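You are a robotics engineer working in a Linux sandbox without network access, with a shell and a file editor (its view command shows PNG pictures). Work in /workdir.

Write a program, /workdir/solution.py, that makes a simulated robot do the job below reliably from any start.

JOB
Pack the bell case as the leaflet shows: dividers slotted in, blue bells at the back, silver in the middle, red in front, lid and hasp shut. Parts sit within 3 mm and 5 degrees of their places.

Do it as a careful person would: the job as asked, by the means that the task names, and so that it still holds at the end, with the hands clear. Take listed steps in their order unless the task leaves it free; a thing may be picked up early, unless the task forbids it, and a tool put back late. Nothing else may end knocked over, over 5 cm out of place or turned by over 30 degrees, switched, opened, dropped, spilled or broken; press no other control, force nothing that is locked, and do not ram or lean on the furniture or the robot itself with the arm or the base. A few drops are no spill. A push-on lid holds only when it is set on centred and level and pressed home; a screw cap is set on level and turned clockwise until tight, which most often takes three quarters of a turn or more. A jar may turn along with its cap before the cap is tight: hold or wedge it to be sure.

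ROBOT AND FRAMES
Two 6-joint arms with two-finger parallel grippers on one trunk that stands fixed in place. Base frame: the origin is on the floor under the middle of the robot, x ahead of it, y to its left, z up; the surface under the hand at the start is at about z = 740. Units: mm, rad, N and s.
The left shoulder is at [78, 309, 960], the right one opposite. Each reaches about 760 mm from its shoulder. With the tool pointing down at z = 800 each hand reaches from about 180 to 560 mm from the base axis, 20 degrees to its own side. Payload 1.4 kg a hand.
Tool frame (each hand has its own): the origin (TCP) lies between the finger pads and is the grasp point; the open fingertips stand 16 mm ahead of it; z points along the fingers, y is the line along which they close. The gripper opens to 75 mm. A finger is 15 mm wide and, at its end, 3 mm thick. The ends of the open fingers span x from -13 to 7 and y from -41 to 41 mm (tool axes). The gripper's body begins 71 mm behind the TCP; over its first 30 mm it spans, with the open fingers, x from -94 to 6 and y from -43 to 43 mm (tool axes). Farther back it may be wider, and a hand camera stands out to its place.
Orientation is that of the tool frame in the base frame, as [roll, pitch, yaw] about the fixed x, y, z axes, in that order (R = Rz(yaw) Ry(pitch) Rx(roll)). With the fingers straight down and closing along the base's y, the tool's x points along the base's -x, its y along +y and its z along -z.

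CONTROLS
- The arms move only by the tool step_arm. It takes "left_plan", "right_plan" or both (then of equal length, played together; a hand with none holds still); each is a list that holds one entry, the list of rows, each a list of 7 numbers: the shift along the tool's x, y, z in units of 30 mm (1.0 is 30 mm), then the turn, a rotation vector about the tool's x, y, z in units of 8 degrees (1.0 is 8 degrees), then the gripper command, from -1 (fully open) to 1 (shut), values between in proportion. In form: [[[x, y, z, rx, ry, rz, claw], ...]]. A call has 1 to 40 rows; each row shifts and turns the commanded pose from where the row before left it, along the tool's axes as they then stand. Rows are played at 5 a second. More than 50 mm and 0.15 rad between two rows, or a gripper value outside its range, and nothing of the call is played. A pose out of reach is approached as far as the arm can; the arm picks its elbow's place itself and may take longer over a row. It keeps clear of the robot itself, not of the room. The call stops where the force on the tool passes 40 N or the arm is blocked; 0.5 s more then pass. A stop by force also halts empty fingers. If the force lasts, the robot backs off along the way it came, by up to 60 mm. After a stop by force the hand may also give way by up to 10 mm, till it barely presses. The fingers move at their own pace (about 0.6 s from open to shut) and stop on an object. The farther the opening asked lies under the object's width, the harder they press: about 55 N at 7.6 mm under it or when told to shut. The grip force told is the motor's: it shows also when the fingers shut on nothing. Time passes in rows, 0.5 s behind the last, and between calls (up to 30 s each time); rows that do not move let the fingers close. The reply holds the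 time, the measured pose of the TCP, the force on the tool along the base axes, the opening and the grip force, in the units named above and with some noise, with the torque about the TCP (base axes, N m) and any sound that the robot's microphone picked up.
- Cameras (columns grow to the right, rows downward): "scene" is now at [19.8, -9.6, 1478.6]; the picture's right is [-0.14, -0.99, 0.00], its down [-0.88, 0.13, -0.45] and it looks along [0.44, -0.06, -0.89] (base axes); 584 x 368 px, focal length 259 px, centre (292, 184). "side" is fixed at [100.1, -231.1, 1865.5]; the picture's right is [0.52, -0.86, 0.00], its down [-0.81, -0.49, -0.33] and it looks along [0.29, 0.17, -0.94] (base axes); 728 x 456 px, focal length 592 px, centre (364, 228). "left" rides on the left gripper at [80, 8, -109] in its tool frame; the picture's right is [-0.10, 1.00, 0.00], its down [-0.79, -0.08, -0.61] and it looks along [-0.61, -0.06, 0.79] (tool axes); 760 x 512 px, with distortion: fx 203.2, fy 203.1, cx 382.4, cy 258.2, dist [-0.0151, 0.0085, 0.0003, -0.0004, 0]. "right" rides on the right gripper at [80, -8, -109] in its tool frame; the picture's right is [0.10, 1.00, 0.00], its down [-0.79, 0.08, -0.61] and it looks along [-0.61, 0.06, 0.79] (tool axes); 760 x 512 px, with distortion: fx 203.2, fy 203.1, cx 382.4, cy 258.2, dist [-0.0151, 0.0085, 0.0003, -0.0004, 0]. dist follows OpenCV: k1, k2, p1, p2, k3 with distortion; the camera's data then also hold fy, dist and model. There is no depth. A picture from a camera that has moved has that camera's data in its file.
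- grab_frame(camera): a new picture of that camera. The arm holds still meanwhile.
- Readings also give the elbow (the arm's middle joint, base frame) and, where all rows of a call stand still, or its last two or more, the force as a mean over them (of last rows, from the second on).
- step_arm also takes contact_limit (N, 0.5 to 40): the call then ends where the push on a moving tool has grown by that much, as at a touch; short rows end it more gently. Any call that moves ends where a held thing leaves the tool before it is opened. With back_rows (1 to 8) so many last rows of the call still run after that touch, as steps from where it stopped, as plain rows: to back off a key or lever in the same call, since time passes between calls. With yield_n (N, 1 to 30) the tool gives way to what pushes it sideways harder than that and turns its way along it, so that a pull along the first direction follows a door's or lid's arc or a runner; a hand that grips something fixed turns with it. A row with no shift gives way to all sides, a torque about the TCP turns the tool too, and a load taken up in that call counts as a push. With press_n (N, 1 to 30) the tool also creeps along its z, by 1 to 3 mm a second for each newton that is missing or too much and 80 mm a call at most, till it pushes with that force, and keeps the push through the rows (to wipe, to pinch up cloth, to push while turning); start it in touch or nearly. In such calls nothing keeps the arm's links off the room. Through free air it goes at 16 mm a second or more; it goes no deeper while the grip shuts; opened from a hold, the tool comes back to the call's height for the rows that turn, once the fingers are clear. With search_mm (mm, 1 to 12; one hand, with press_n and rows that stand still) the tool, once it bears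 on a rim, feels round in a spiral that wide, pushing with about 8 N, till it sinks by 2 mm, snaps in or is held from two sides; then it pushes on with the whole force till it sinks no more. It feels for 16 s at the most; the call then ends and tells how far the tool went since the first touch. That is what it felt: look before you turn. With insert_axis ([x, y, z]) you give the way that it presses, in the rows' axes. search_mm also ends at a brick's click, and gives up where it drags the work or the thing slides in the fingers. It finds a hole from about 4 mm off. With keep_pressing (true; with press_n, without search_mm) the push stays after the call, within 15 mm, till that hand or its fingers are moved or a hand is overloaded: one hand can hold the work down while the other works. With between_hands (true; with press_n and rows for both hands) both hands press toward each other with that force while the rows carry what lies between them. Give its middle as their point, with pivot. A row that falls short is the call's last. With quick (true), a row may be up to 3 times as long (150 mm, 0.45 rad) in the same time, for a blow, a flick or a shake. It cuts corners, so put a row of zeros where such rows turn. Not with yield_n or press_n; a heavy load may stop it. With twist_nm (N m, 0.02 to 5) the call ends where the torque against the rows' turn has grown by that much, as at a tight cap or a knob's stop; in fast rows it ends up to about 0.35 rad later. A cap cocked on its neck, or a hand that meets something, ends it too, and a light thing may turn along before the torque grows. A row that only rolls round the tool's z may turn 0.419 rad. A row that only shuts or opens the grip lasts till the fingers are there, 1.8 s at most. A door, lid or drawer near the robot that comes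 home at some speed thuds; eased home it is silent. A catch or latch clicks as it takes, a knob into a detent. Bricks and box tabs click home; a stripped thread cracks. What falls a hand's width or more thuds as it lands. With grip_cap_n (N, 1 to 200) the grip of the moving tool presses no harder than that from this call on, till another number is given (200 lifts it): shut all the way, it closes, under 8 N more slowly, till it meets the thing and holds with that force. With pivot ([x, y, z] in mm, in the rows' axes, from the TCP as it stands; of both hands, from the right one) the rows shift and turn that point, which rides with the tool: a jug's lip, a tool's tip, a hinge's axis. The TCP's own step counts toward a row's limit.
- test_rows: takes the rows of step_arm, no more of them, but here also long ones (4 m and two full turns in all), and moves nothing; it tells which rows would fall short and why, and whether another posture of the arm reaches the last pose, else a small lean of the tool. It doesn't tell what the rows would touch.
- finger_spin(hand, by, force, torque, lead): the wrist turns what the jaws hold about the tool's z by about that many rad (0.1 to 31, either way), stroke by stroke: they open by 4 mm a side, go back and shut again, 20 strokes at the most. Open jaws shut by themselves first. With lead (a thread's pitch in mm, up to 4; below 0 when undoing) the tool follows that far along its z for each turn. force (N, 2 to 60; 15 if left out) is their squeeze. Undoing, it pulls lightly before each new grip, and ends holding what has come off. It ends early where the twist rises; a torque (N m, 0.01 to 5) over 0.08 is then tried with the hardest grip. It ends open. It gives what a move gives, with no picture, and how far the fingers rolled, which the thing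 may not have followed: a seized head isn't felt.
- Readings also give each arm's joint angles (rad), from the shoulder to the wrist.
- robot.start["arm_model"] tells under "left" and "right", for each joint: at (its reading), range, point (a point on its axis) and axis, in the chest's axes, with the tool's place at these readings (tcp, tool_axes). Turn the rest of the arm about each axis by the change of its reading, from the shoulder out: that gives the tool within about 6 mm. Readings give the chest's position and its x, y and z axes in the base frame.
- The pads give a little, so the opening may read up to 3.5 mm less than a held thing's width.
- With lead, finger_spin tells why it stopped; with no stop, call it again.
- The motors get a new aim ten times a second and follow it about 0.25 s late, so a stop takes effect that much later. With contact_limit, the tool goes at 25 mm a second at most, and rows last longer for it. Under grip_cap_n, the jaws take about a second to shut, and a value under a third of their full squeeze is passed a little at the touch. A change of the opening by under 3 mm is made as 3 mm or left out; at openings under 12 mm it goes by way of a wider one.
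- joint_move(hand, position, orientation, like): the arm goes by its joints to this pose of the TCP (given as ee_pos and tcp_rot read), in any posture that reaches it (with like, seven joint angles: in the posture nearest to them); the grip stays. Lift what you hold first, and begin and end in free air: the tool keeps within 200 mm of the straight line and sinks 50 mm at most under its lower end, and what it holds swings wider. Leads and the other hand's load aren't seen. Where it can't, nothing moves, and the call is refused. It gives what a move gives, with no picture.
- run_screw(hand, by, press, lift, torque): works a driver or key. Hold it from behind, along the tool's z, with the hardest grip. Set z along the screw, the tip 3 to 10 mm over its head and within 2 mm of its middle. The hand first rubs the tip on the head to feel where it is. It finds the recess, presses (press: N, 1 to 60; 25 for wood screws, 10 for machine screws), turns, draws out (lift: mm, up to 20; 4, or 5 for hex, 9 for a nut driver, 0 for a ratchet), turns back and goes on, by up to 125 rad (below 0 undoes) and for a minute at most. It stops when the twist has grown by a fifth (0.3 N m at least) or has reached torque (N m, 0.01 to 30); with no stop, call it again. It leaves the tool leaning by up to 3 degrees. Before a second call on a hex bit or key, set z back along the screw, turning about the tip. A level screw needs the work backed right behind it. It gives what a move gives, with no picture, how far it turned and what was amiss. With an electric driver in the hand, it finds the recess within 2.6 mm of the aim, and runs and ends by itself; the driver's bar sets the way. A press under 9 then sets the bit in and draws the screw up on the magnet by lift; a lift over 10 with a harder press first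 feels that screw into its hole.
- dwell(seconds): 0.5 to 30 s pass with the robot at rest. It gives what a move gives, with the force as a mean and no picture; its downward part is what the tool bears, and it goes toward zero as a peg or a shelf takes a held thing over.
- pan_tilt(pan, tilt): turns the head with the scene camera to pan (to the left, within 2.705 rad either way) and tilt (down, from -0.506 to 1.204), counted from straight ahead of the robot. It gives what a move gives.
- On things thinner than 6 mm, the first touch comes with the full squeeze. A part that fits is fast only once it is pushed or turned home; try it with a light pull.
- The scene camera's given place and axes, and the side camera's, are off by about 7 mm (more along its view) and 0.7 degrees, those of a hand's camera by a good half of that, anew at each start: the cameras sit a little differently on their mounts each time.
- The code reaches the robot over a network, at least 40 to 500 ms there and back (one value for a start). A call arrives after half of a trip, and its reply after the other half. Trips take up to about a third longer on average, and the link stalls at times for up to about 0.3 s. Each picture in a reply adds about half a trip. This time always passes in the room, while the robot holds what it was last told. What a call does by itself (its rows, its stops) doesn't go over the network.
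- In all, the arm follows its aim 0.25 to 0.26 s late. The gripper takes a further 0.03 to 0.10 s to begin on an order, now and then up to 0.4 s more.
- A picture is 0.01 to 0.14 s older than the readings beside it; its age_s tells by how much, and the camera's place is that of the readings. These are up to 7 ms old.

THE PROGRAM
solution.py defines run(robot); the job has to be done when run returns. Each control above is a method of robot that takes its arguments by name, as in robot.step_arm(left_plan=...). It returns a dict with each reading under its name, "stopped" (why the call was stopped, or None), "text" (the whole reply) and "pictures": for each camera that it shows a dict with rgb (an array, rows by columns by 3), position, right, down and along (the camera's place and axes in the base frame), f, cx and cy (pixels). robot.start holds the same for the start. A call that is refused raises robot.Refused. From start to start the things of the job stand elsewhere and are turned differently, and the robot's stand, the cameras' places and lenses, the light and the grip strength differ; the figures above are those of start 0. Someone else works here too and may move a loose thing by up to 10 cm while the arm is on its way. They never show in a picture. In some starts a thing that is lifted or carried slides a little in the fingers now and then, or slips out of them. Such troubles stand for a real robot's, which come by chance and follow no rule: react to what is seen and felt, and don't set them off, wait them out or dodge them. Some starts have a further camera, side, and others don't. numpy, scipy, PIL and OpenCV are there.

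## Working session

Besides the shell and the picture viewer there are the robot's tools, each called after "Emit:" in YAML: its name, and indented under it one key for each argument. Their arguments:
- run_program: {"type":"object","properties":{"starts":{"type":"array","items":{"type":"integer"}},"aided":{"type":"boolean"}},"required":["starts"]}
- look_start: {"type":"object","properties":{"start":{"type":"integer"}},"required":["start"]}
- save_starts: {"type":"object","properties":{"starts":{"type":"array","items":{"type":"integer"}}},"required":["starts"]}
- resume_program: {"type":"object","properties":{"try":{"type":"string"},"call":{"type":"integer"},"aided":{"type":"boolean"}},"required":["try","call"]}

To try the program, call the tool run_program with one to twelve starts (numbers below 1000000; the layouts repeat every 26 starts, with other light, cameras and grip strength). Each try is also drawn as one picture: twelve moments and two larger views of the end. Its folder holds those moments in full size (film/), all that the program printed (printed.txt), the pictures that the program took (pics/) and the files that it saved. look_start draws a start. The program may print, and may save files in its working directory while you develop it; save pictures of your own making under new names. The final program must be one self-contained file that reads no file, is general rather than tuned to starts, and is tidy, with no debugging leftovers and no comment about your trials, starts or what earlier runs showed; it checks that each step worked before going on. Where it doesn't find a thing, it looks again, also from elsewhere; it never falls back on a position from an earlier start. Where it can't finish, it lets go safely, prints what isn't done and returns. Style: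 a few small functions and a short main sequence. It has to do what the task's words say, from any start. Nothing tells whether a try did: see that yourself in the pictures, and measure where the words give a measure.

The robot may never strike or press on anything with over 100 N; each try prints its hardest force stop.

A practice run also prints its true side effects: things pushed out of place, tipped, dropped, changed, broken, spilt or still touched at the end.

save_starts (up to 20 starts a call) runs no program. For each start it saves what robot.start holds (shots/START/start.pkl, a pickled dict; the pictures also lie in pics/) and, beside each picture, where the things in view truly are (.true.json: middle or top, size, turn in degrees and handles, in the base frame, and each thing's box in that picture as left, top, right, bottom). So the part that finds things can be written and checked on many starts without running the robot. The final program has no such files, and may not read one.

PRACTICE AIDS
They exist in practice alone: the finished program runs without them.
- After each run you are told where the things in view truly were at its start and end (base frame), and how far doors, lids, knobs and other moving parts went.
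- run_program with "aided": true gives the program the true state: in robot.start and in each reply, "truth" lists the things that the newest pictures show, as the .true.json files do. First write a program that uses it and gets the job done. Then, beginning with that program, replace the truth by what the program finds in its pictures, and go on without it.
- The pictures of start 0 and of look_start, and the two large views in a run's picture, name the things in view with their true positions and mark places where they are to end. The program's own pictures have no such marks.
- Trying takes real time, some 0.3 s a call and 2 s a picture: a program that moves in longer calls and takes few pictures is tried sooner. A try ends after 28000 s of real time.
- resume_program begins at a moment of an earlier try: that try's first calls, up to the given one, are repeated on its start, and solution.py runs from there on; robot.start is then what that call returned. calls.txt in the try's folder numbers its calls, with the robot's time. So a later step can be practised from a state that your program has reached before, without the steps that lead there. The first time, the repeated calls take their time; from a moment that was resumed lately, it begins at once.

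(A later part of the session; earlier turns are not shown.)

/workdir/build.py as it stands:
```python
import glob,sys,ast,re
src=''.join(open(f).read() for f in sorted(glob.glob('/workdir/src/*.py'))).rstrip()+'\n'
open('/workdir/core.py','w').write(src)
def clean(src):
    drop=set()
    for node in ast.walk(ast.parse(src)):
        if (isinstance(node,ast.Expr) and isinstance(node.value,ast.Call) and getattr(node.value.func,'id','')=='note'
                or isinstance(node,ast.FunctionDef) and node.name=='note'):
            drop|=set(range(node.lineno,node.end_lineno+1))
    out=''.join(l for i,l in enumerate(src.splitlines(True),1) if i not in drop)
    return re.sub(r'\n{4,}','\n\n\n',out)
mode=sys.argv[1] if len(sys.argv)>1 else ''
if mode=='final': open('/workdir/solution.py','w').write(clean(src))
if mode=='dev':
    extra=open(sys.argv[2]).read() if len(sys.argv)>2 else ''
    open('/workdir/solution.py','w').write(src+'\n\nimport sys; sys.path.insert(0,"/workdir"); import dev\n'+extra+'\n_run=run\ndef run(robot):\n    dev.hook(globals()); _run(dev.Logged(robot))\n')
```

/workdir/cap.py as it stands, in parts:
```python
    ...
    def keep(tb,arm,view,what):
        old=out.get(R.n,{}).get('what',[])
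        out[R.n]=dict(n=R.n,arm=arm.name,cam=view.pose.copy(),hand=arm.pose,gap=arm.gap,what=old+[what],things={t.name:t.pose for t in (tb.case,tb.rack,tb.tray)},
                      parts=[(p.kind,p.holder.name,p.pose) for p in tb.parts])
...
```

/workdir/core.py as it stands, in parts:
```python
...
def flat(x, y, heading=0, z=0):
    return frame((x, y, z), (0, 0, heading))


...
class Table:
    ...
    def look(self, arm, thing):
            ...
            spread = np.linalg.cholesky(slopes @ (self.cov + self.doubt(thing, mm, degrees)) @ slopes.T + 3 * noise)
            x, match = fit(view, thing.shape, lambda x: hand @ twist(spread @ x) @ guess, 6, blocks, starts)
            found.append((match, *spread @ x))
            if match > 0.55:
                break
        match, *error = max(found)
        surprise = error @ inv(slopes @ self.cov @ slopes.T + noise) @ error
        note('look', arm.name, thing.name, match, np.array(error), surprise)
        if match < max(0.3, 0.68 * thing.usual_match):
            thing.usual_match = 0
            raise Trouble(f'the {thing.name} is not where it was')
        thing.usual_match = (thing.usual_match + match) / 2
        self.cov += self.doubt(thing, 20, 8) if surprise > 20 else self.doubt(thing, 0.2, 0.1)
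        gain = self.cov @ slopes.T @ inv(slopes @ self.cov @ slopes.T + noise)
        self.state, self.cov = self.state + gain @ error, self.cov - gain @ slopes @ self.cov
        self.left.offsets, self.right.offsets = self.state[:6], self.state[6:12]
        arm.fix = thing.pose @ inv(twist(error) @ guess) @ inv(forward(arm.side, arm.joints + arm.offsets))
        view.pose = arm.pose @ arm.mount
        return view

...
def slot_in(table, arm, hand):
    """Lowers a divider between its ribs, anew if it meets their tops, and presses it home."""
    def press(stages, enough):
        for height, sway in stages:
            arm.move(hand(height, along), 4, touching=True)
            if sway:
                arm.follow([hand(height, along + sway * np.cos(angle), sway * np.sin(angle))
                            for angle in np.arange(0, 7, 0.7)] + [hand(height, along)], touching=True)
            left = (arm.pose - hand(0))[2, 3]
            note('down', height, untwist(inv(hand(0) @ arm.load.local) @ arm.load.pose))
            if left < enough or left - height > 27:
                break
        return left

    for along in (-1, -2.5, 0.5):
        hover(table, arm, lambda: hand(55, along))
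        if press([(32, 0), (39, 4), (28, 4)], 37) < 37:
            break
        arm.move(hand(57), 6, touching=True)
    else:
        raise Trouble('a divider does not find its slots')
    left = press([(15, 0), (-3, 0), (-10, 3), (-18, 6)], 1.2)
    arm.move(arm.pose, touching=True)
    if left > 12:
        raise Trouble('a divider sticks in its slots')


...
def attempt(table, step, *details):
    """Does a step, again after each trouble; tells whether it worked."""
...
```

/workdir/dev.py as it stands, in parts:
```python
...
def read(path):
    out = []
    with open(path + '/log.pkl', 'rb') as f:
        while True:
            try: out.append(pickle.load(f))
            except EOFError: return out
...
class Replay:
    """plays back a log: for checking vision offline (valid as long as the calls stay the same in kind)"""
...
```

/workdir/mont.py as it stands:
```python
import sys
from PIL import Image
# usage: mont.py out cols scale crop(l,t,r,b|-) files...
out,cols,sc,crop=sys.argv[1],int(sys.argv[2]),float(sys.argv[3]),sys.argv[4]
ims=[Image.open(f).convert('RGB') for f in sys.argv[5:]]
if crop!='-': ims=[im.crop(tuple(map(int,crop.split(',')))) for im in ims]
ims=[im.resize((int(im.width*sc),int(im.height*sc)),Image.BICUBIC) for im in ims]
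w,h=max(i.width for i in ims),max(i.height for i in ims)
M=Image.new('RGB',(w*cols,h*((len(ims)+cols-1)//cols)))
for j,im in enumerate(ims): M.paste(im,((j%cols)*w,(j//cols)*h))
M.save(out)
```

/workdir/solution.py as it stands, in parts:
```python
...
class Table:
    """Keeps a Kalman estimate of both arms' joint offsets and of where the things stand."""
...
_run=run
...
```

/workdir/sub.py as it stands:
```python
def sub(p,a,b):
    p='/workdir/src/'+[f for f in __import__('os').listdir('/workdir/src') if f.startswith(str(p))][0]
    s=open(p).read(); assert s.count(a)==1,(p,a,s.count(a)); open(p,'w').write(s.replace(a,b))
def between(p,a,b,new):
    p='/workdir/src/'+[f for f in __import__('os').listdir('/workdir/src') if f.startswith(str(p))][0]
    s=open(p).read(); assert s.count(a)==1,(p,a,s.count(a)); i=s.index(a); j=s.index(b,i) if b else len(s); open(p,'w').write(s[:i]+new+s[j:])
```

View /workdir/v/a.png

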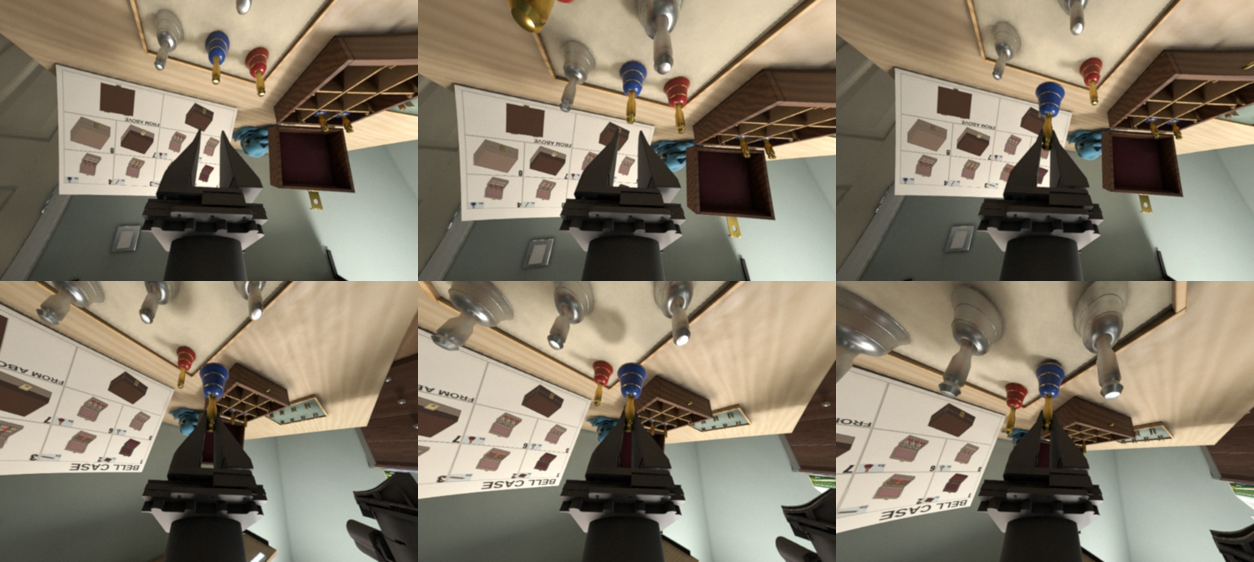

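```bash
cd /workdir && awk '$1>=240 && $1<=272' runs/045_start64/notes.txt | cut -c1-130; grep " look " runs/045_start64/notes.txt | awk '{k=$3" "$4; s[k]=s[k]" "$5} END{for(k in s) print k":"s[k]}' | cut -c1-600; cat ov.py | head -30; cat at.py
```

```text
241 look left case 0.72 [-0.5  0.7 -0.2 -0.1 -0.1 -0.1] 1.27
241 hover [ 0.4  0.8 -0.4]
244 look left case 0.80 [-0.7  0.1  0.4  0.2  0.0  0.0] 1.20
244 measure blue 0.72 [-1.1 -0.4  0.0  0.0  0.0  0.0]
244 put blue [-1.1 -0.4  0.0  0.0  0.0  0.0] 1.89
244 plan right -22.56 0 24
244 plan left -13.87 -48 40
244 travel left 1 20.43 15
245 travel right 1 10.29 8.29
247 look right tray 0.40 [-1.7 -6.8  1.0 -0.4 -1.3 -1.6] 14.12
247 measure blue 0.60 [-2.4 -0.3  0.0  0.0  0.0  0.0]
249 measure blue 0.63 [-0.2 -1.9  0.1  0.0  0.0  0.0]
254 grip 11.10 [ 0.6 -0.4  1.1 -0.2  0.1  0.2]
256 measure blue 0.70 [ 0.5  0.0 -0.7  0.2  0.1  0.0]
256 measure blue 0.69 [1.4 0.1 5.6 0.2 0.3 0.0]
256 measure blue 0.23 [-2.1 -0.0 -0.6 -0.0  2.8  0.0]
256 measure blue 0.20 [ 0.7  0.0  2.6 -0.0  1.7  0.0]
256 gauge blue 0.70 [ 0.5  0.0 -0.7  0.2  0.1  0.0]
256 travel right 3 12.00 15
260 look right tray 0.38 [-1.1 -1.8 -0.1  0.1 -0.3  0.4] 5.61
260 measure blue 0.61 [-0.3 -0.0  0.3  0.1  0.0  0.0]
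260 measure blue 0.60 [ 0.6 -0.0  6.5  0.1  0.0  0.0]
260 measure blue 0.24 [-1.4 -0.1 -1.3 -0.1  2.1  0.0]
260 measure blue 0.21 [ 1.5 -0.1  1.8 -0.0  0.3  0.0]
260 gauge blue 0.61 [-0.3 -0.0  0.3  0.1  0.0  0.0]
262 look right tray 0.37 [-0.2 -0.5  0.2 -0.1 -0.1  0.2] 0.91
262 measure blue 0.64 [-0.2 -0.0 -0.0 -0.0 -0.2  0.0]
262 measure blue 0.62 [ 0.8 -0.0  6.1 -0.0 -0.0  0.0]
262 measure blue 0.21 [-1.4 -0.2 -1.0 -0.1  3.0  0.0]
262 measure blue 0.18 [ 1.4 -0.1  2.0 -0.0  0.3  0.0]
262 gauge blue 0.64 [-0.2 -0.0 -0.0 -0.0 -0.2 -0.0]
270 look right tray 0.30 [ 0.2  0.4 -0.1 -0.3  0.2  0.2] 2.28
270 TROUBLE the tray is not where it was
272 travel right 3 21.45 15
left case: 0.69 0.70 0.70 0.69 0.68 0.70 0.70 0.69 0.73 0.73 0.73 0.73 0.72 0.73 0.73 0.68 0.67 0.67 0.67 0.66 0.67 0.70 0.69 0.69 0.69 0.68 0.76 0.78 0.77 0.77 0.77 0.78 0.78 0.71 0.72 0.73 0.72 0.72 0.80
left tray: 0.48 0.52
right tray: 0.45 0.40 0.38 0.37 0.30 0.38 0.37 0.29 0.38 0.36 0.28
left rack: 0.69 0.58 0.59 0.72 0.72 0.66 0.64 0.63 0.61
"""replays a run with core.py and draws the fitted edges: ov.py rundir call,call,... [crop] [scale]"""
import sys,dev,core,ba,numpy as np,cv2,importlib.util
d=sys.argv[1]; want=[int(x) for x in sys.argv[2].split(',')]; crop=tuple(map(int,sys.argv[3].split(','))) if len(sys.argv)>3 else (200,60,560,330); sc=int(sys.argv[4]) if len(sys.argv)>4 else 2
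sp=importlib.util.spec_from_file_location('sol',d+'/solution.py'); S=importlib.util.module_from_spec(sp); sp.loader.exec_module(S)
R=dev.Replay(d); ims={}; of=S.fit
def fit(view,shape,pose_at,size,blocks,*a,**k):
    x,q=of(view,shape,pose_at,size,blocks,*a,**k)
    if R.n in want:
        T=pose_at(x); e,own=shape(S.apply(S.inv(T),view.pose[:3,3])); P=S.apply(T,e[:,0]); P=P[view.shows(P,S.placed(T,own)+list(blocks))]
        class V: rgb=next(iter(R.L[R.n][2]['pictures'].values()))['rgb']
        first=R.n not in ims
        ims[R.n]=ba.overlay(V,view.pixels(P),None,sc,(0,255,0) if first else (0,255,255),ims.get(R.n),1.4)
    return x,q
S.fit=fit
def note(*w):
    if R.n>max(want): raise IndexError
S.note=note
R._last={"text":"","left_force":0,"right_force":0}
try: S._run(R)
except IndexError: pass
ba.save('v/a.png',[ims[n][crop[1]*sc:crop[3]*sc,crop[0]*sc:crop[2]*sc] for n in want if n in ims],2 if len(want)<5 else 3)
"""replays a run up to a call and returns (module, table)"""
import sys,dev,numpy as np,importlib.util,io,contextlib
def at(d,n,src=None):
    sp=importlib.util.spec_from_file_location('sol',src or d+'/solution.py'); S=importlib.util.module_from_spec(sp); sp.loader.exec_module(S)
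    R=dev.Replay(d); R._last={'text':'','left_force':0,'right_force':0}; T=[]
    oi=S.Table.__init__
    def ni(s,r): oi(s,r); T.append(s)
    S.Table.__init__=ni
    def note(*w):
        if R.n>=n and w[0]!='look': raise IndexError
    S.note=note
    try:
        with contextlib.redirect_stdout(io.StringIO()): (getattr(S,'_run',None) or S.run)(R)
    except IndexError: pass
    return S,T[0],R
```

```bash
cd /workdir && for t in tray rack case; do echo $t; for d in runs/0{31,37,40,45}_*; do grep " look " $d/notes.txt | awk -v t=$t '$4==t{print $5}' | sort -n | awk '{a[NR]=$1} END{printf "%s/%s/%s ", a[1],a[int((NR+1)/2)],a[NR]}'; done; echo; done; python3 ov.py runs/045_start64 247,270 0,0,760,330 1
```

```text
tray
0.40/0.46/0.53 0.42/0.48/0.56 0.53/0.59/0.69 0.46/0.52/0.65 0.44/0.53/0.60 0.47/0.52/0.60 0.46/0.52/0.63 0.44/0.56/0.66 0.39/0.44/0.53 0.36/0.40/0.52 0.36/0.45/0.52 0.39/0.60/0.62 0.36/0.41/0.60 0.38/0.49/0.55 0.46/0.52/0.57 0.46/0.53/0.61 0.43/0.50/0.60 0.36/0.47/0.61 0.37/0.48/0.56 0.42/0.49/0.61 0.49/0.60/0.69 0.42/0.45/0.57 0.39/0.45/0.53 0.40/0.50/0.60 0.46/0.52/0.63 0.38/0.47/0.56 0.28/0.38/0.52 0.41/0.46/0.55 
rack
0.50/0.58/0.68 0.57/0.66/0.71 0.47/0.56/0.60 0.49/0.58/0.65 0.58/0.62/0.69 0.63/0.64/0.71 0.45/0.58/0.64 0.56/0.62/0.70 0.51/0.57/0.61 0.56/0.63/0.65 0.57/0.62/0.70 0.56/0.64/0.71 0.51/0.56/0.58 0.57/0.63/0.67 0.59/0.66/0.73 0.51/0.63/0.70 0.53/0.63/0.71 0.51/0.55/0.58 0.58/0.61/0.68 0.57/0.66/0.71 0.56/0.60/0.69 0.55/0.64/0.68 0.57/0.62/0.70 0.58/0.66/0.72 0.57/0.61/0.69 0.58/0.59/0.67 0.58/0.64/0.72 0.62/0.64/0.69 
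case
0.60/0.70/0.78 0.56/0.71/0.77 0.45/0.74/0.81 0.52/0.69/0.78 0.56/0.69/0.77 0.64/0.74/0.79 0.56/0.70/0.78 0.56/0.70/0.79 0.49/0.63/0.74 0.52/0.62/0.74 0.56/0.70/0.76 0.63/0.71/0.80 0.46/0.55/0.75 0.53/0.69/0.78 0.60/0.68/0.78 0.48/0.71/0.80 0.60/0.70/0.77 0.44/0.60/0.75 0.61/0.68/0.75 0.59/0.68/0.79 0.55/0.73/0.80 0.61/0.69/0.76 0.56/0.69/0.76 0.61/0.70/0.80 0.55/0.66/0.77 0.57/0.68/0.80 0.66/0.71/0.80 0.62/0.67/0.72 
270 the tray is not where it was
```

View /workdir/v/a.png

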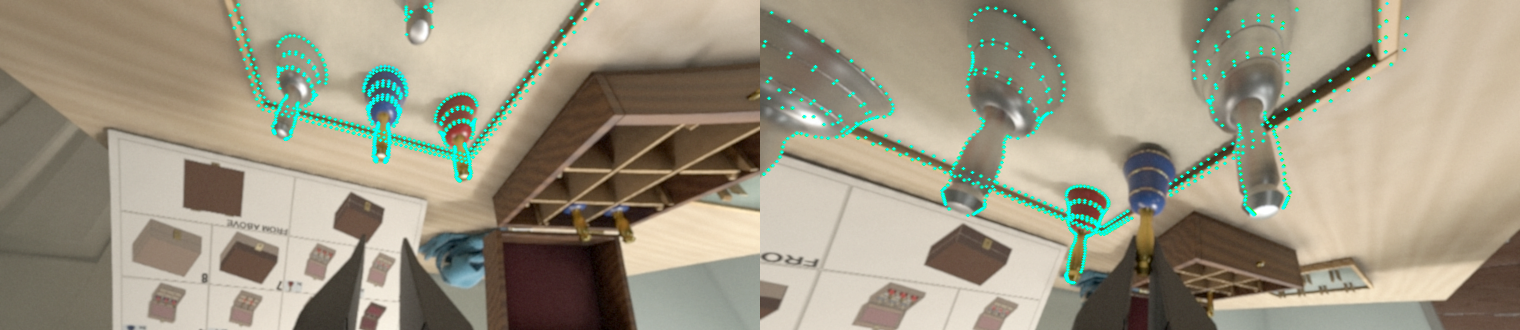

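```bash
cd /workdir && cat > t20.py <<'E'
"""matches and surprises of looks when the thing is not where it is believed"""
import sys,dev,numpy as np,importlib.util,io,contextlib,copy
from types import SimpleNamespace
d=sys.argv[1]; sp=importlib.util.spec_from_file_location('sol',d+'/solution.py'); S=importlib.util.module_from_spec(sp); sp.loader.exec_module(S)
R=dev.Replay(d); R._last={'text':'','left_force':0,'right_force':0}; rng=np.random.default_rng(1); last=[None]; out=[]
def note(*w):
    if w[0]=='look': last[0]=w
S.note=note; ol=S.Table.look
def look(s,arm,thing):
    v=ol(s,arm,thing)
    if thing is s.top or rng.random()>(0.6 if thing is s.tray else 0.1): return v
    true=last[0]; keep=(s.state.copy(),s.cov.copy(),arm.fix.copy(),arm.joints.copy(),thing.usual_match,arm.robot)
    arm.robot=SimpleNamespace(grab_frame=lambda camera:R.L[R.n][2]); r=rng.uniform(30,100); a=rng.uniform(0,7)
    s.state=s.state.copy(); s.state[thing.slots]+=(r*np.cos(a),r*np.sin(a),rng.normal()*5)
    try: ol(s,arm,thing)
    except S.Trouble: pass
    out.append((thing.name,round(r),round(true[3],2),round(keep[4],2),round(last[0][3],2),round(last[0][5]),round(np.linalg.norm(last[0][4][:3]))))
    s.state,s.cov,arm.fix,arm.joints,thing.usual_match,arm.robot=keep; s.left.offsets,s.right.offsets=s.state[:6],s.state[6:12]
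    return v
S.Table.look=look
try:
    with contextlib.redirect_stdout(io.StringIO()): S._run(R)
except IndexError: pass
for n in ('tray','rack','case'): print(n,' '.join('%d:%.2f>%.2f/%d'%(o[1],o[2],o[4],o[5]) for o in sorted(out) if o[0]==n))
E
(timeout 570 python3 t20.py runs/040_start38 > v/t20a.txt 2>&1 &  timeout 570 python3 t20.py runs/040_start29 > v/t20b.txt 2>&1; wait); cat v/t20a.txt v/t20b.txt; ls runs/044_start71/pics | grep -v json | head -48 | tr '\n' ' '
```

```text
tray 32:0.40>0.32/1302 44:0.60>0.24/481 45:0.50>0.41/2210 48:0.50>0.19/1812 64:0.40>0.16/214 75:0.54>0.32/1168 84:0.51>0.16/467 86:0.49>0.39/548 88:0.51>0.08/1204 89:0.52>0.38/706 97:0.60>0.12/1555
rack 
case 48:0.77>0.41/2552 64:0.68>0.36/1747 67:0.70>0.38/407 83:0.68>0.11/576
tray 48:0.47>0.17/2141 52:0.56>0.18/954 59:0.61>0.27/1247 66:0.38>0.11/1286 91:0.57>0.15/1209 97:0.60>0.17/557
rack 
case 48:0.64>0.30/1648 64:0.48>0.40/4711 67:0.52>0.25/648 75:0.72>0.21/442 77:0.51>0.13/957 83:0.50>0.05/14 88:0.69>0.33/914 90:0.74>0.25/238
000_left.png 000_right.png 000_scene.png 000_side.png 005_scene.png 008_right.png 010_right.png 013_right.png 015_right.png 019_left.png 022_left.png 024_left.png 027_left.png 030_left.png 032_left.png 045_left.png 050_left.png 052_left.png 055_left.png 057_left.png 059_left.png 072_left.png 075_left.png 077_left.png 087_left.png 095_left.png 098_left.png 104_left.png 107_left.png 110_left.png 126_left.png 135_left.png 146_left.png 155_left.png 167_left.png 169_left.png 171_left.png 177_left.png 179_left.png 192_scene.png 194_left.png 204_left.png 211_left.png 221_left.png 228_left.png 238_left.png 240_left.png 242_left.png 
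```

```bash
cd /workdir && cat > t21.py <<'E'
import glob,re,numpy as np
n=0; big=[]
for f in sorted(glob.glob('runs/0[34]*/notes.txt')):
    if f[5:8] not in ('031','037','040','045'): continue
    usual={}
    for l in open(f):
        w=l.replace('[',' ').replace(']',' ').split()
        if w[1]=='lid': usual['case']=0
        if w[1]!='look': continue
        t,m,e,s=w[3],float(w[4]),np.array(w[5:11],float),float(w[11]); u=usual.get(t,0); n+=1
        small=np.linalg.norm(e/(3,3,3,1,1,1))<1
        enough=0.2 if small else max(0.3,(0.68 if s<20 else 0.85)*u)
        if s>20: big.append(s)
        if m<enough+0.02: print(f[5:-10],w[0],w[2],t,m,'usual %.2f'%u,e,s,'REJECT' if m<enough else '')
        usual[t]=((u or m)+m)/2
print(n,len(big),np.percentile(big,(50,90,100)))
E
python3 t21.py; python3 mont.py v/a.png 3 1.0 170,60,590,330 runs/044_start71/pics/{077,087,095,098,104,110,126,135,146}_left.png
```

```text
031_start10 52 left rack 0.5 usual 0.58 [-0.3 -0.8 -1.1  1.2 -0.4 -0.3] 27.76 
031_start10 289 right tray 0.4 usual 0.46 [ 2.3 -1.8  2.2  0.3 -1.1 -0.3] 38.34 
031_start11 144 left tray 0.42 usual 0.56 [ -3.  -11.   -1.3  -1.1  -1.   -1.8] 40.32 REJECT
031_start14 474 left case 0.53 usual 0.76 [21.  -2.2 -3.2 -0.1 -0.1 -0.2] 17.81 
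031_start17 52 left rack 0.53 usual 0.61 [-0.4  6.6 -2.6  1.7 -0.5 -0.3] 99.53 
031_start19 149 left tray 0.44 usual 0.57 [-22.   13.6  14.7   0.4  -0.9   0.5] 45.55 REJECT
031_start9 144 left tray 0.51 usual 0.60 [ -2.3 -13.5  -3.    1.5  -1.1   0.9] 47.0 
031_start9 280 left tray 0.47 usual 0.54 [ 0.1  1.3 -2.9  0.8 -1.   0.1] 39.33 
037_start15 131 left tray 0.53 usual 0.63 [-11.3   3.1   2.2   0.3  -1.   -0.6] 67.53 REJECT
037_start15 156 left tray 0.5 usual 0.58 [-0.5 -1.  -2.5 -0.1 -0.9 -0.4] 22.11 
037_start15 180 left tray 0.46 usual 0.54 [-2.5  2.7 -4.1  0.1 -0.5 -0.1] 42.13 
037_start25 244 right tray 0.36 usual 0.44 [ 0.4 -2.7  2.9 -0.3 -0.  -0.5] 20.76 REJECT
037_start25 518 right tray 0.42 usual 0.49 [-3.1  2.5  4.7  0.5 -0.1  0. ] 33.17 
037_start28 228 right tray 0.39 usual 0.52 [-2.4 -0.7  3.   0.8 -0.2  0.2] 22.22 REJECT
037_start29 163 left tray 0.42 usual 0.60 [-2.6 -0.1 -0.2 -0.8 -0.7 -0.7] 13.66 
037_start29 275 left tray 0.36 usual 0.43 [ 1.2  7.4 -0.   0.5 -0.6  1.2] 34.68 REJECT
037_start42 159 left tray 0.47 usual 0.53 [-6.  -6.3  0.7 -1.2 -1.  -1.7] 45.08 
037_start47 122 left rack 0.52 usual 0.64 [ 0.1  5.9  2.7  0.7 -0.7 -0.3] 68.3 REJECT
037_start47 124 left rack 0.51 usual 0.58 [ 1.7 -0.1  3.6  1.2 -0.6  0. ] 48.89 
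037_start47 151 left tray 0.51 usual 0.61 [-0.3  2.2 -2.9  0.2 -1.  -0.1] 24.59 REJECT
040_start29 156 left tray 0.41 usual 0.60 [-3.1  0.1  0.1 -0.8 -0.8 -0.8] 16.27 
040_start29 249 left tray 0.36 usual 0.43 [ 2.5  9.5 -0.8  0.3 -0.6  0.7] 37.34 REJECT
040_start29 258 left case 0.51 usual 0.74 [ 5.   1.3 -1.7 -0.3 -0.2 -0.6] 11.67 
040_start30 159 left tray 0.48 usual 0.56 [-9.8 -2.9  1.1  0.6 -1.  -1.1] 82.69 
040_start31 155 left tray 0.45 usual 0.55 [ 16.5 -20.9 -14.2   0.7  -0.8   0.6] 36.01 REJECT
040_start31 253 left tray 0.42 usual 0.50 [ 3.4 -0.6  1.9 -0.4 -1.  -0.2] 34.96 REJECT
040_start32 254 right tray 0.49 usual 0.58 [ 3.9 -0.3 -2.3  1.1 -0.6 -0.2] 29.44 REJECT
040_start33 162 left tray 0.43 usual 0.56 [  9.  -24.  -11.   -0.1  -0.8  -0.6] 39.75 REJECT
040_start34 163 left tray 0.41 usual 0.53 [  4.3 -18.9  -4.    0.4  -0.8  -0.4] 21.7 REJECT
040_start38 176 left tray 0.52 usual 0.60 [  6.   -6.1 -11.1   1.3  -0.9   0.3] 57.76 
040_start50 139 left tray 0.48 usual 0.62 [ 2.6 -8.8 -5.4  0.  -0.9 -0.2] 24.76 REJECT
040_start50 164 left tray 0.46 usual 0.55 [-3.6  2.5 -3.3  0.2 -0.8  0.1] 48.27 REJECT
040_start50 256 left tray 0.46 usual 0.56 [-1.8 -2.2 -3.2 -0.1 -0.9 -0.1] 37.27 REJECT
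040_start53 135 left tray 0.42 usual 0.56 [  7.5 -10.8  -9.5  -0.5  -0.8  -1. ] 26.56 REJECT
040_start53 156 left tray 0.38 usual 0.49 [-3.  -0.1 -3.1  0.4 -0.8  0. ] 35.24 REJECT
040_start53 235 left tray 0.4 usual 0.45 [-0.3 -0.9 -2.8 -0.  -0.8 -0.1] 20.68 
040_start53 245 left case 0.64 usual 0.79 [ 6.7  4.4 -3.3  0.1  0.1 -0.4] 20.43 REJECT
040_start53 289 right tray 0.4 usual 0.45 [ 1.2 -6.6  0.7  1.  -0.3 -0.5] 46.04 
045_start71 181 left tray 0.48 usual 0.55 [-11.8   3.5   3.6   0.5  -0.8   0.8] 49.21 
2578 159 [ 29.44  50.42 107.05]
```

View /workdir/v/a.png

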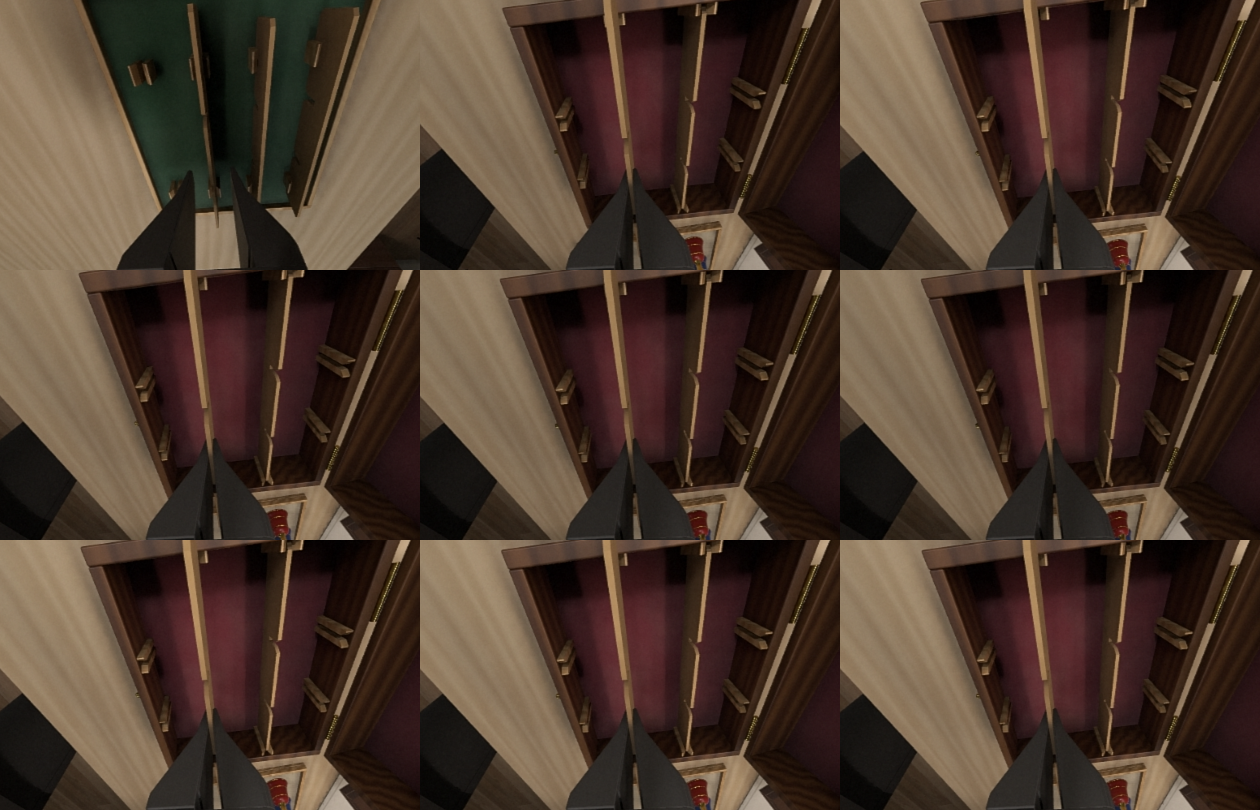

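```bash
cd /workdir && cat > e7.py <<'E'
from sub import *
sub(50,'''        if match < max(0.3, 0.68 * thing.usual_match):
''','''        as_expected = norm(np.divide(error, (3, 3, 3, 1, 1, 1))) < 1
        if match < (0.2 if as_expected else max(0.3, thing.usual_match * (0.6 if surprise < 150 else 0.85))):
''')
sub(50,"thing.usual_match = (thing.usual_match + match) / 2","thing.usual_match = ((thing.usual_match or match) + match) / 2")
E
python3 e7.py; awk '$1>=44 && $1<=112' runs/044_start71/calls.txt | awk '{printf "%s:%s%s ", $1,$2,($4=="grab_frame"?"G":"")}'; cat > x_peek.py <<'E'
def run(robot):
    print(robot.start['left_ee_pos'],robot.start['left_tcp_rot'],robot.start['left_force'],robot.start['left_finger_gap'])
    for c in ('left','scene'):
        for t in robot.grab_frame(camera=c)['truth']:
            if 'long' in t['name'] or t['name']=='bell case': print({a:b for a,b in t.items() if a!='box'})
E
python3 build.py dev x_peek.py
```

```text
44:90.2 45:90.5G 46:92.2 47:92.5G 48:95.3 49:97.6 50:99.8 51:101.9 52:105.4 53:106.8 54:108.4 55:110.9 56:112.9 57:113.2G 58:116.9 59:117.2G 60:119.3 61:119.6G 62:122.5 63:124.1 64:125.5 65:127.1 66:129.8 67:138.9 68:139.9 69:140.3G 70:142.0 71:143.5 72:144.8 73:146.2 74:147.6 75:149.1 76:149.4G 77:151.0 78:152.4 79:152.8G 80:154.4 81:155.8 82:157.3 83:158.7 84:159.0G 85:160.7 86:162.1 87:162.5G 88:164.3 89:164.6G 90:167.2 91:168.9 92:172.4 93:174.6 94:178.0 95:179.8 96:181.2 97:182.6 98:184.0 99:185.4 100:186.9 101:188.4 102:189.8 103:190.1G 104:191.8 105:193.2 106:194.7 107:196.1 108:197.6 109:199.0 110:200.4 111:200.7G 112:202.4 
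```

Emit:
resume_program:
  try: "044_start71"
  call: 94
  aided: true

```text
start 71: the program ran to its end; ended at 182 s after 5 calls; force stops 0; side effects: case long1 is still touched; picture: runs/046_start71/film.png
truly, at the start (base frame, mm): bell case middle [458.0, 163.0, 768.0], turned -94.0 degrees; long divider middle [521.0, 392.0, 767.0], turned -85.0 degrees; short divider middle [441.0, 385.0, 767.0], turned -85.0 degrees; long divider middle [481.0, 388.0, 767.0], turned -85.0 degrees; short divider middle [402.0, 382.0, 767.0], turned -85.0 degrees; blue souvenir bell middle [521.0, -124.0, 788.0], turned 173.0 degrees; blue souvenir bell middle [360.0, -215.0, 788.0], turned 90.0 degrees; blue souvenir bell middle [435.0, -65.0, 788.0], turned 90.0 degrees; silver souvenir bell middle [360.0, -65.0, 788.0], turned 90.0 degrees; silver souvenir bell middle [510.0, -215.0, 788.0], turned 90.0 degrees; silver souvenir bell middle [435.0, -140.0, 788.0], turned 90.0 degrees; red souvenir bell middle [448.0, -223.0, 788.0], turned -28.0 degrees; red souvenir bell middle [510.0, -65.0, 788.0], turned 90.0 degrees; red souvenir bell middle [360.0, -140.0, 788.0], turned 90.0 degrees; brass hasp middle [592.0, 154.0, 991.0], turned to 80.0 degrees (shut 0.0, open 100.0); bell case lid middle [596.0, 154.0, 877.0], turned to 100.0 degrees (shut 0.0, open 100.0)
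truly, at the end (base frame, mm): bell case middle [458.0, 164.0, 768.0], turned -94.0 degrees; long divider middle [489.0, 161.0, 769.0], turned 86.0 degrees; short divider middle [440.0, 385.0, 767.0], turned -86.0 degrees; long divider middle [434.0, 171.0, 811.0], turned 86.0 degrees; short divider middle [400.0, 382.0, 767.0], turned -86.0 degrees; blue souvenir bell middle [521.0, -124.0, 788.0], turned 173.0 degrees; blue souvenir bell middle [360.0, -215.0, 788.0], turned 90.0 degrees; blue souvenir bell middle [435.0, -65.0, 788.0], turned 90.0 degrees; silver souvenir bell middle [360.0, -65.0, 788.0], turned 90.0 degrees; silver souvenir bell middle [510.0, -215.0, 788.0], turned 90.0 degrees; silver souvenir bell middle [435.0, -140.0, 788.0], turned 90.0 degrees; red souvenir bell middle [448.0, -223.0, 788.0], turned -28.0 degrees; red souvenir bell middle [510.0, -65.0, 788.0], turned 90.0 degrees; red souvenir bell middle [360.0, -140.0, 788.0], turned 90.0 degrees; bell case lid middle [596.0, 154.0, 877.0], turned to 100.0 degrees (shut 0.0, open 100.0); brass hasp middle [592.0, 154.0, 991.0], turned to 80.0 degrees (shut 0.0, open 100.0)
truly, parts that move: brass hasp turns from 0 (shut) to 100 (open) degrees: 80 at the start, 80 to 80 on the way, 80 at the end; bell case lid turns from 0 (shut) to 100 (open) degrees: 100 at the start, 100 to 100 on the way, 100 at the end
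[435.3, 177.0, 825.4] [-3.089, 0.02, 1.524] [-1.1, -1.9, 4.0] 1.6
{'name': 'bell case', 'centre': [458.0, 164.0, 768.0], 'size': [189.0, 179.0, 56.0], 'yaw': -94.0, 'tilt': 0, 'foot_top_z': [740.0, 796.0]}
{'name': 'long divider', 'centre': [489.0, 161.0, 769.0], 'size': [171.0, 2.0, 42.0], 'yaw': 86.0, 'tilt': 0, 'foot_top_z': [748.0, 790.0]}
{'name': 'long divider', 'centre': [434.0, 171.0, 811.0], 'size': [171.0, 2.0, 42.0], 'yaw': 86.0, 'tilt': 5, 'foot_top_z': [784.0, 838.0]}
{'name': 'bell case', 'centre': [458.0, 164.0, 768.0], 'size': [189.0, 179.0, 56.0], 'yaw': -94.0, 'tilt': 0, 'foot_top_z': [740.0, 796.0]}
{'name': 'long divider', 'centre': [489.0, 161.0, 769.0], 'size': [171.0, 2.0, 42.0], 'yaw': 86.0, 'tilt': 0, 'foot_top_z': [748.0, 790.0]}
{'name': 'long divider', 'centre': [434.0, 171.0, 811.0], 'size': [171.0, 2.0, 42.0], 'yaw': 86.0, 'tilt': 5, 'foot_top_z': [784.0, 838.0]}
```

```bash
cd /workdir && awk '$1>=50 && $1<=100' runs/045_start71/notes.txt | grep -v " look " | cut -c1-120
```

```text
 50 hover [ 0.0 -0.1 -1.6]
 51 down 32 [-0.7 -1.1 31.0 -1.8 -0.0  0.1]
 52 down 15 [-0.9 -1.2 16.4 -0.5 -0.0  0.1]
 53 down -3 [-0.9 -1.6  3.4 -0.6 -0.0  0.2]
 55 down -10 [-2.1 -1.9  0.1 -0.5 -0.0 -0.1]
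 58 travel left 1 17.74 15
 60 measure long 0.88 [0.0 0.0 0.5 0.0 0.0 0.0]
 60 put long [0.0 0.0 0.5 0.0 0.0 0.0] -0.56
 60 plan left 12.90 0 5
 60 travel left 1 17.95 15
 62 measure long 0.73 [-0.1  0.1  0.0  0.0  0.0  0.0]
 64 measure long 0.68 [-0.1  0.0  0.0  0.0  0.0  0.0]
 67 grip 1.60 [ 0.3  0.8  0.4 -0.2  0.1 -0.1]
 68 travel left 3 14.38 12.38
 73 measure long 0.58 [-0.9  0.2 -0.4 -0.0  0.7 -0.1]
 73 gauge long 0.58 [-0.6  0.2 -0.4 -0.0  0.7 -0.1]
 84 hover [ 1.6 -1.0  0.2]
 90 hover [ 0.6 -0.5  1.2]
 93 hover [ 0.8 -0.5  1.2]
 97 hover [ 1.6 -0.8  0.1]
 99 hover [ 0.7 -0.2 -1.1]
100 down 32 [-1.6  1.9 32.8  2.4 -0.1  0.2]
```

```bash
cd /workdir && python3 - <<'E'
import dev,cv2,numpy as np
L=dev.read('runs/045_start71')
def lg(n): return np.asarray(L[n][2]['pictures']['left']['rgb'])[...,::-1]
def f(n): return cv2.imread('runs/044_start71/pics/%03d_left.png'%n)
ims=[f(75),lg(62),f(77),lg(64),f(87),lg(73),f(110),lg(99),f(50),f(32),f(45)]
print([i for i in range(20,60) if L[i][0]=='grab_frame'])
out=[cv2.resize((255*(im[0:300,335:405]/255.)**0.8).astype(np.uint8),None,fx=2.4,fy=3,interpolation=cv2.INTER_CUBIC) for im in ims[:8]]
cv2.imwrite('v/a.png',np.hstack(out))
E
```

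```text
[21, 23, 25, 35, 39, 42, 50]
```

View /workdir/v/a.png

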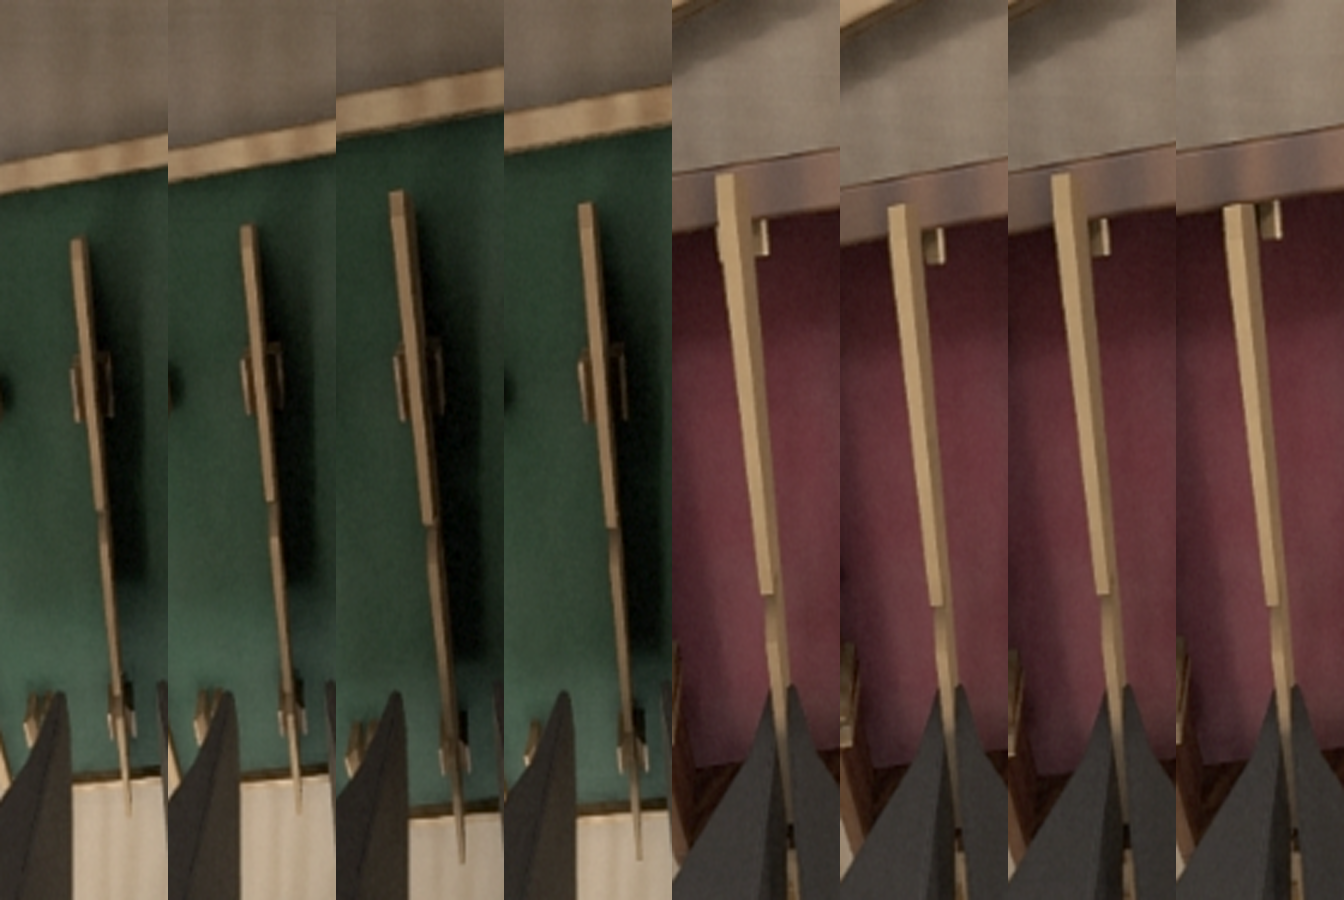

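```bash
cd /workdir && python3 - <<'E'
import glob,collections
C=collections.Counter()
for f in sorted(glob.glob('runs/0[234]*/notes.txt')):
    if f[5:8] not in ('029','031','037','040','045'): continue
    seq=[]; tilt=None
    for l in open(f):
        w=l.replace('[',' ').replace(']',' ').split()
        if w[1]=='plan': tilt=w[5]
        if w[1]=='down': seq.append(w[2]+('' if w[2] in('15','-3','-10','-18') else '(%s,%s,%s)'%tuple(w[3:6])))
        if w[1]=='put' and w[2] in('long','short'):
            C[(w[2],tilt)]+=1
            if any(s.startswith('39') for s in seq): print(f[5:-10],w[0],w[2],tilt,' '.join(seq))
            seq=[]
print(sorted(C.items()))
E
```

```text
037_start28 52 long 42 32(0.2,0.6,43.6) 39(-1.6,0.8,39.4) 28(-1.3,0.5,27.0) 15 -3
037_start29 161 short 15 32(-3.6,-1.2,45.6) 39(-3.3,-0.7,45.9) 28(-3.4,-0.4,45.9) 32(-4.7,-0.7,45.4) 39(-4.5,0.3,45.8) 28(-4.8,0.1,45.3) 32(-0.1,-0.2,31.6) 15 -3
037_start47 149 short 15 32(-0.3,-0.1,41.6) 39(-1.6,-0.8,39.0) 28(-1.8,0.3,27.2) 15 -3
040_start28 54 long 42 32(0.1,-0.3,43.1) 39(-1.6,0.0,37.7) 28(-1.3,0.3,27.2) 15 -3
040_start28 88 long 15 32(0.1,1.6,44.3) 39(-1.7,1.5,36.6) 15 -3
040_start30 72 long 5 32(-0.5,-2.8,43.2) 39(-0.1,-1.2,38.4) 28(-0.1,-1.4,27.5) 15 -3 -10 -18
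040_start31 90 long 5 32(-0.3,0.3,47.9) 39(1.0,1.1,39.8) 28(1.4,1.4,28.7) 15 -3 -10 -18
040_start33 98 long 5 32(-0.7,2.4,43.2) 39(0.3,0.7,39.8) 28(-0.5,0.9,29.3) 15 -3
[(('long', '15'), 16), (('long', '25'), 6), (('long', '42'), 2), (('long', '5'), 36), (('short', '15'), 52), (('short', '25'), 4), (('short', '35'), 4)]
```

```bash
cd /workdir && cat > e8.py <<'E'
from sub import *
sub(60,'"""Lowers a divider between its ribs, anew if it meets their tops, and presses it home."""','"""Lowers a divider between its ribs, shifted along its length if it lands on top, and presses it home."""')
sub(60,"for along in (-1, -2.5, 0.5):","for along in (-1, 2, -4, 5, -7, 8):")
E
python3 e8.py; cat > x_wrong.py <<'E'
def run(robot):
    """wrong beliefs: dividers off along their length in the hand, things believed elsewhere"""
    global pick, survey
    table = Table(robot); flip = 1 if robot.start['left_ee_pos'][0] * 10 % 2 < 1 else -1
    offs = [5 * flip, -5 * flip, 8 * flip, -8 * flip]; p0, s0 = pick, survey; first = [1]
    def shove(thing, *d):
        table.state[thing.slots] += d; note('SHOVE', thing.name, np.array(d))
    def pick(table, arm, part, *a):
        p0(table, arm, part, *a)
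        if not part.is_bell and offs:
            o = offs.pop(0); part.local = part.local @ flat(o, 0); note('OFF', o)
            if len(offs) == 2: shove(table.case, -30, 55 * flip, 8)
    def survey(table):
        s0(table)
        if first: first.pop(); shove(table.case, -20, -65 * flip, -10)
    attempt(table, prepare)
    for i in range(1, 8):
        if i == 1: shove(table.rack, 35, 55 * flip, -8)
        if i == 5: shove(table.tray, -45, -60 * flip, 10)
        if i == 7: shove(table.tray, 5, 72 * flip, 0)
        if not attempt(table, pack, i): print('FAILED', i); break
    attempt(table, withdraw)
E
python3 build.py dev x_wrong.py
```

```text
(no output)
```

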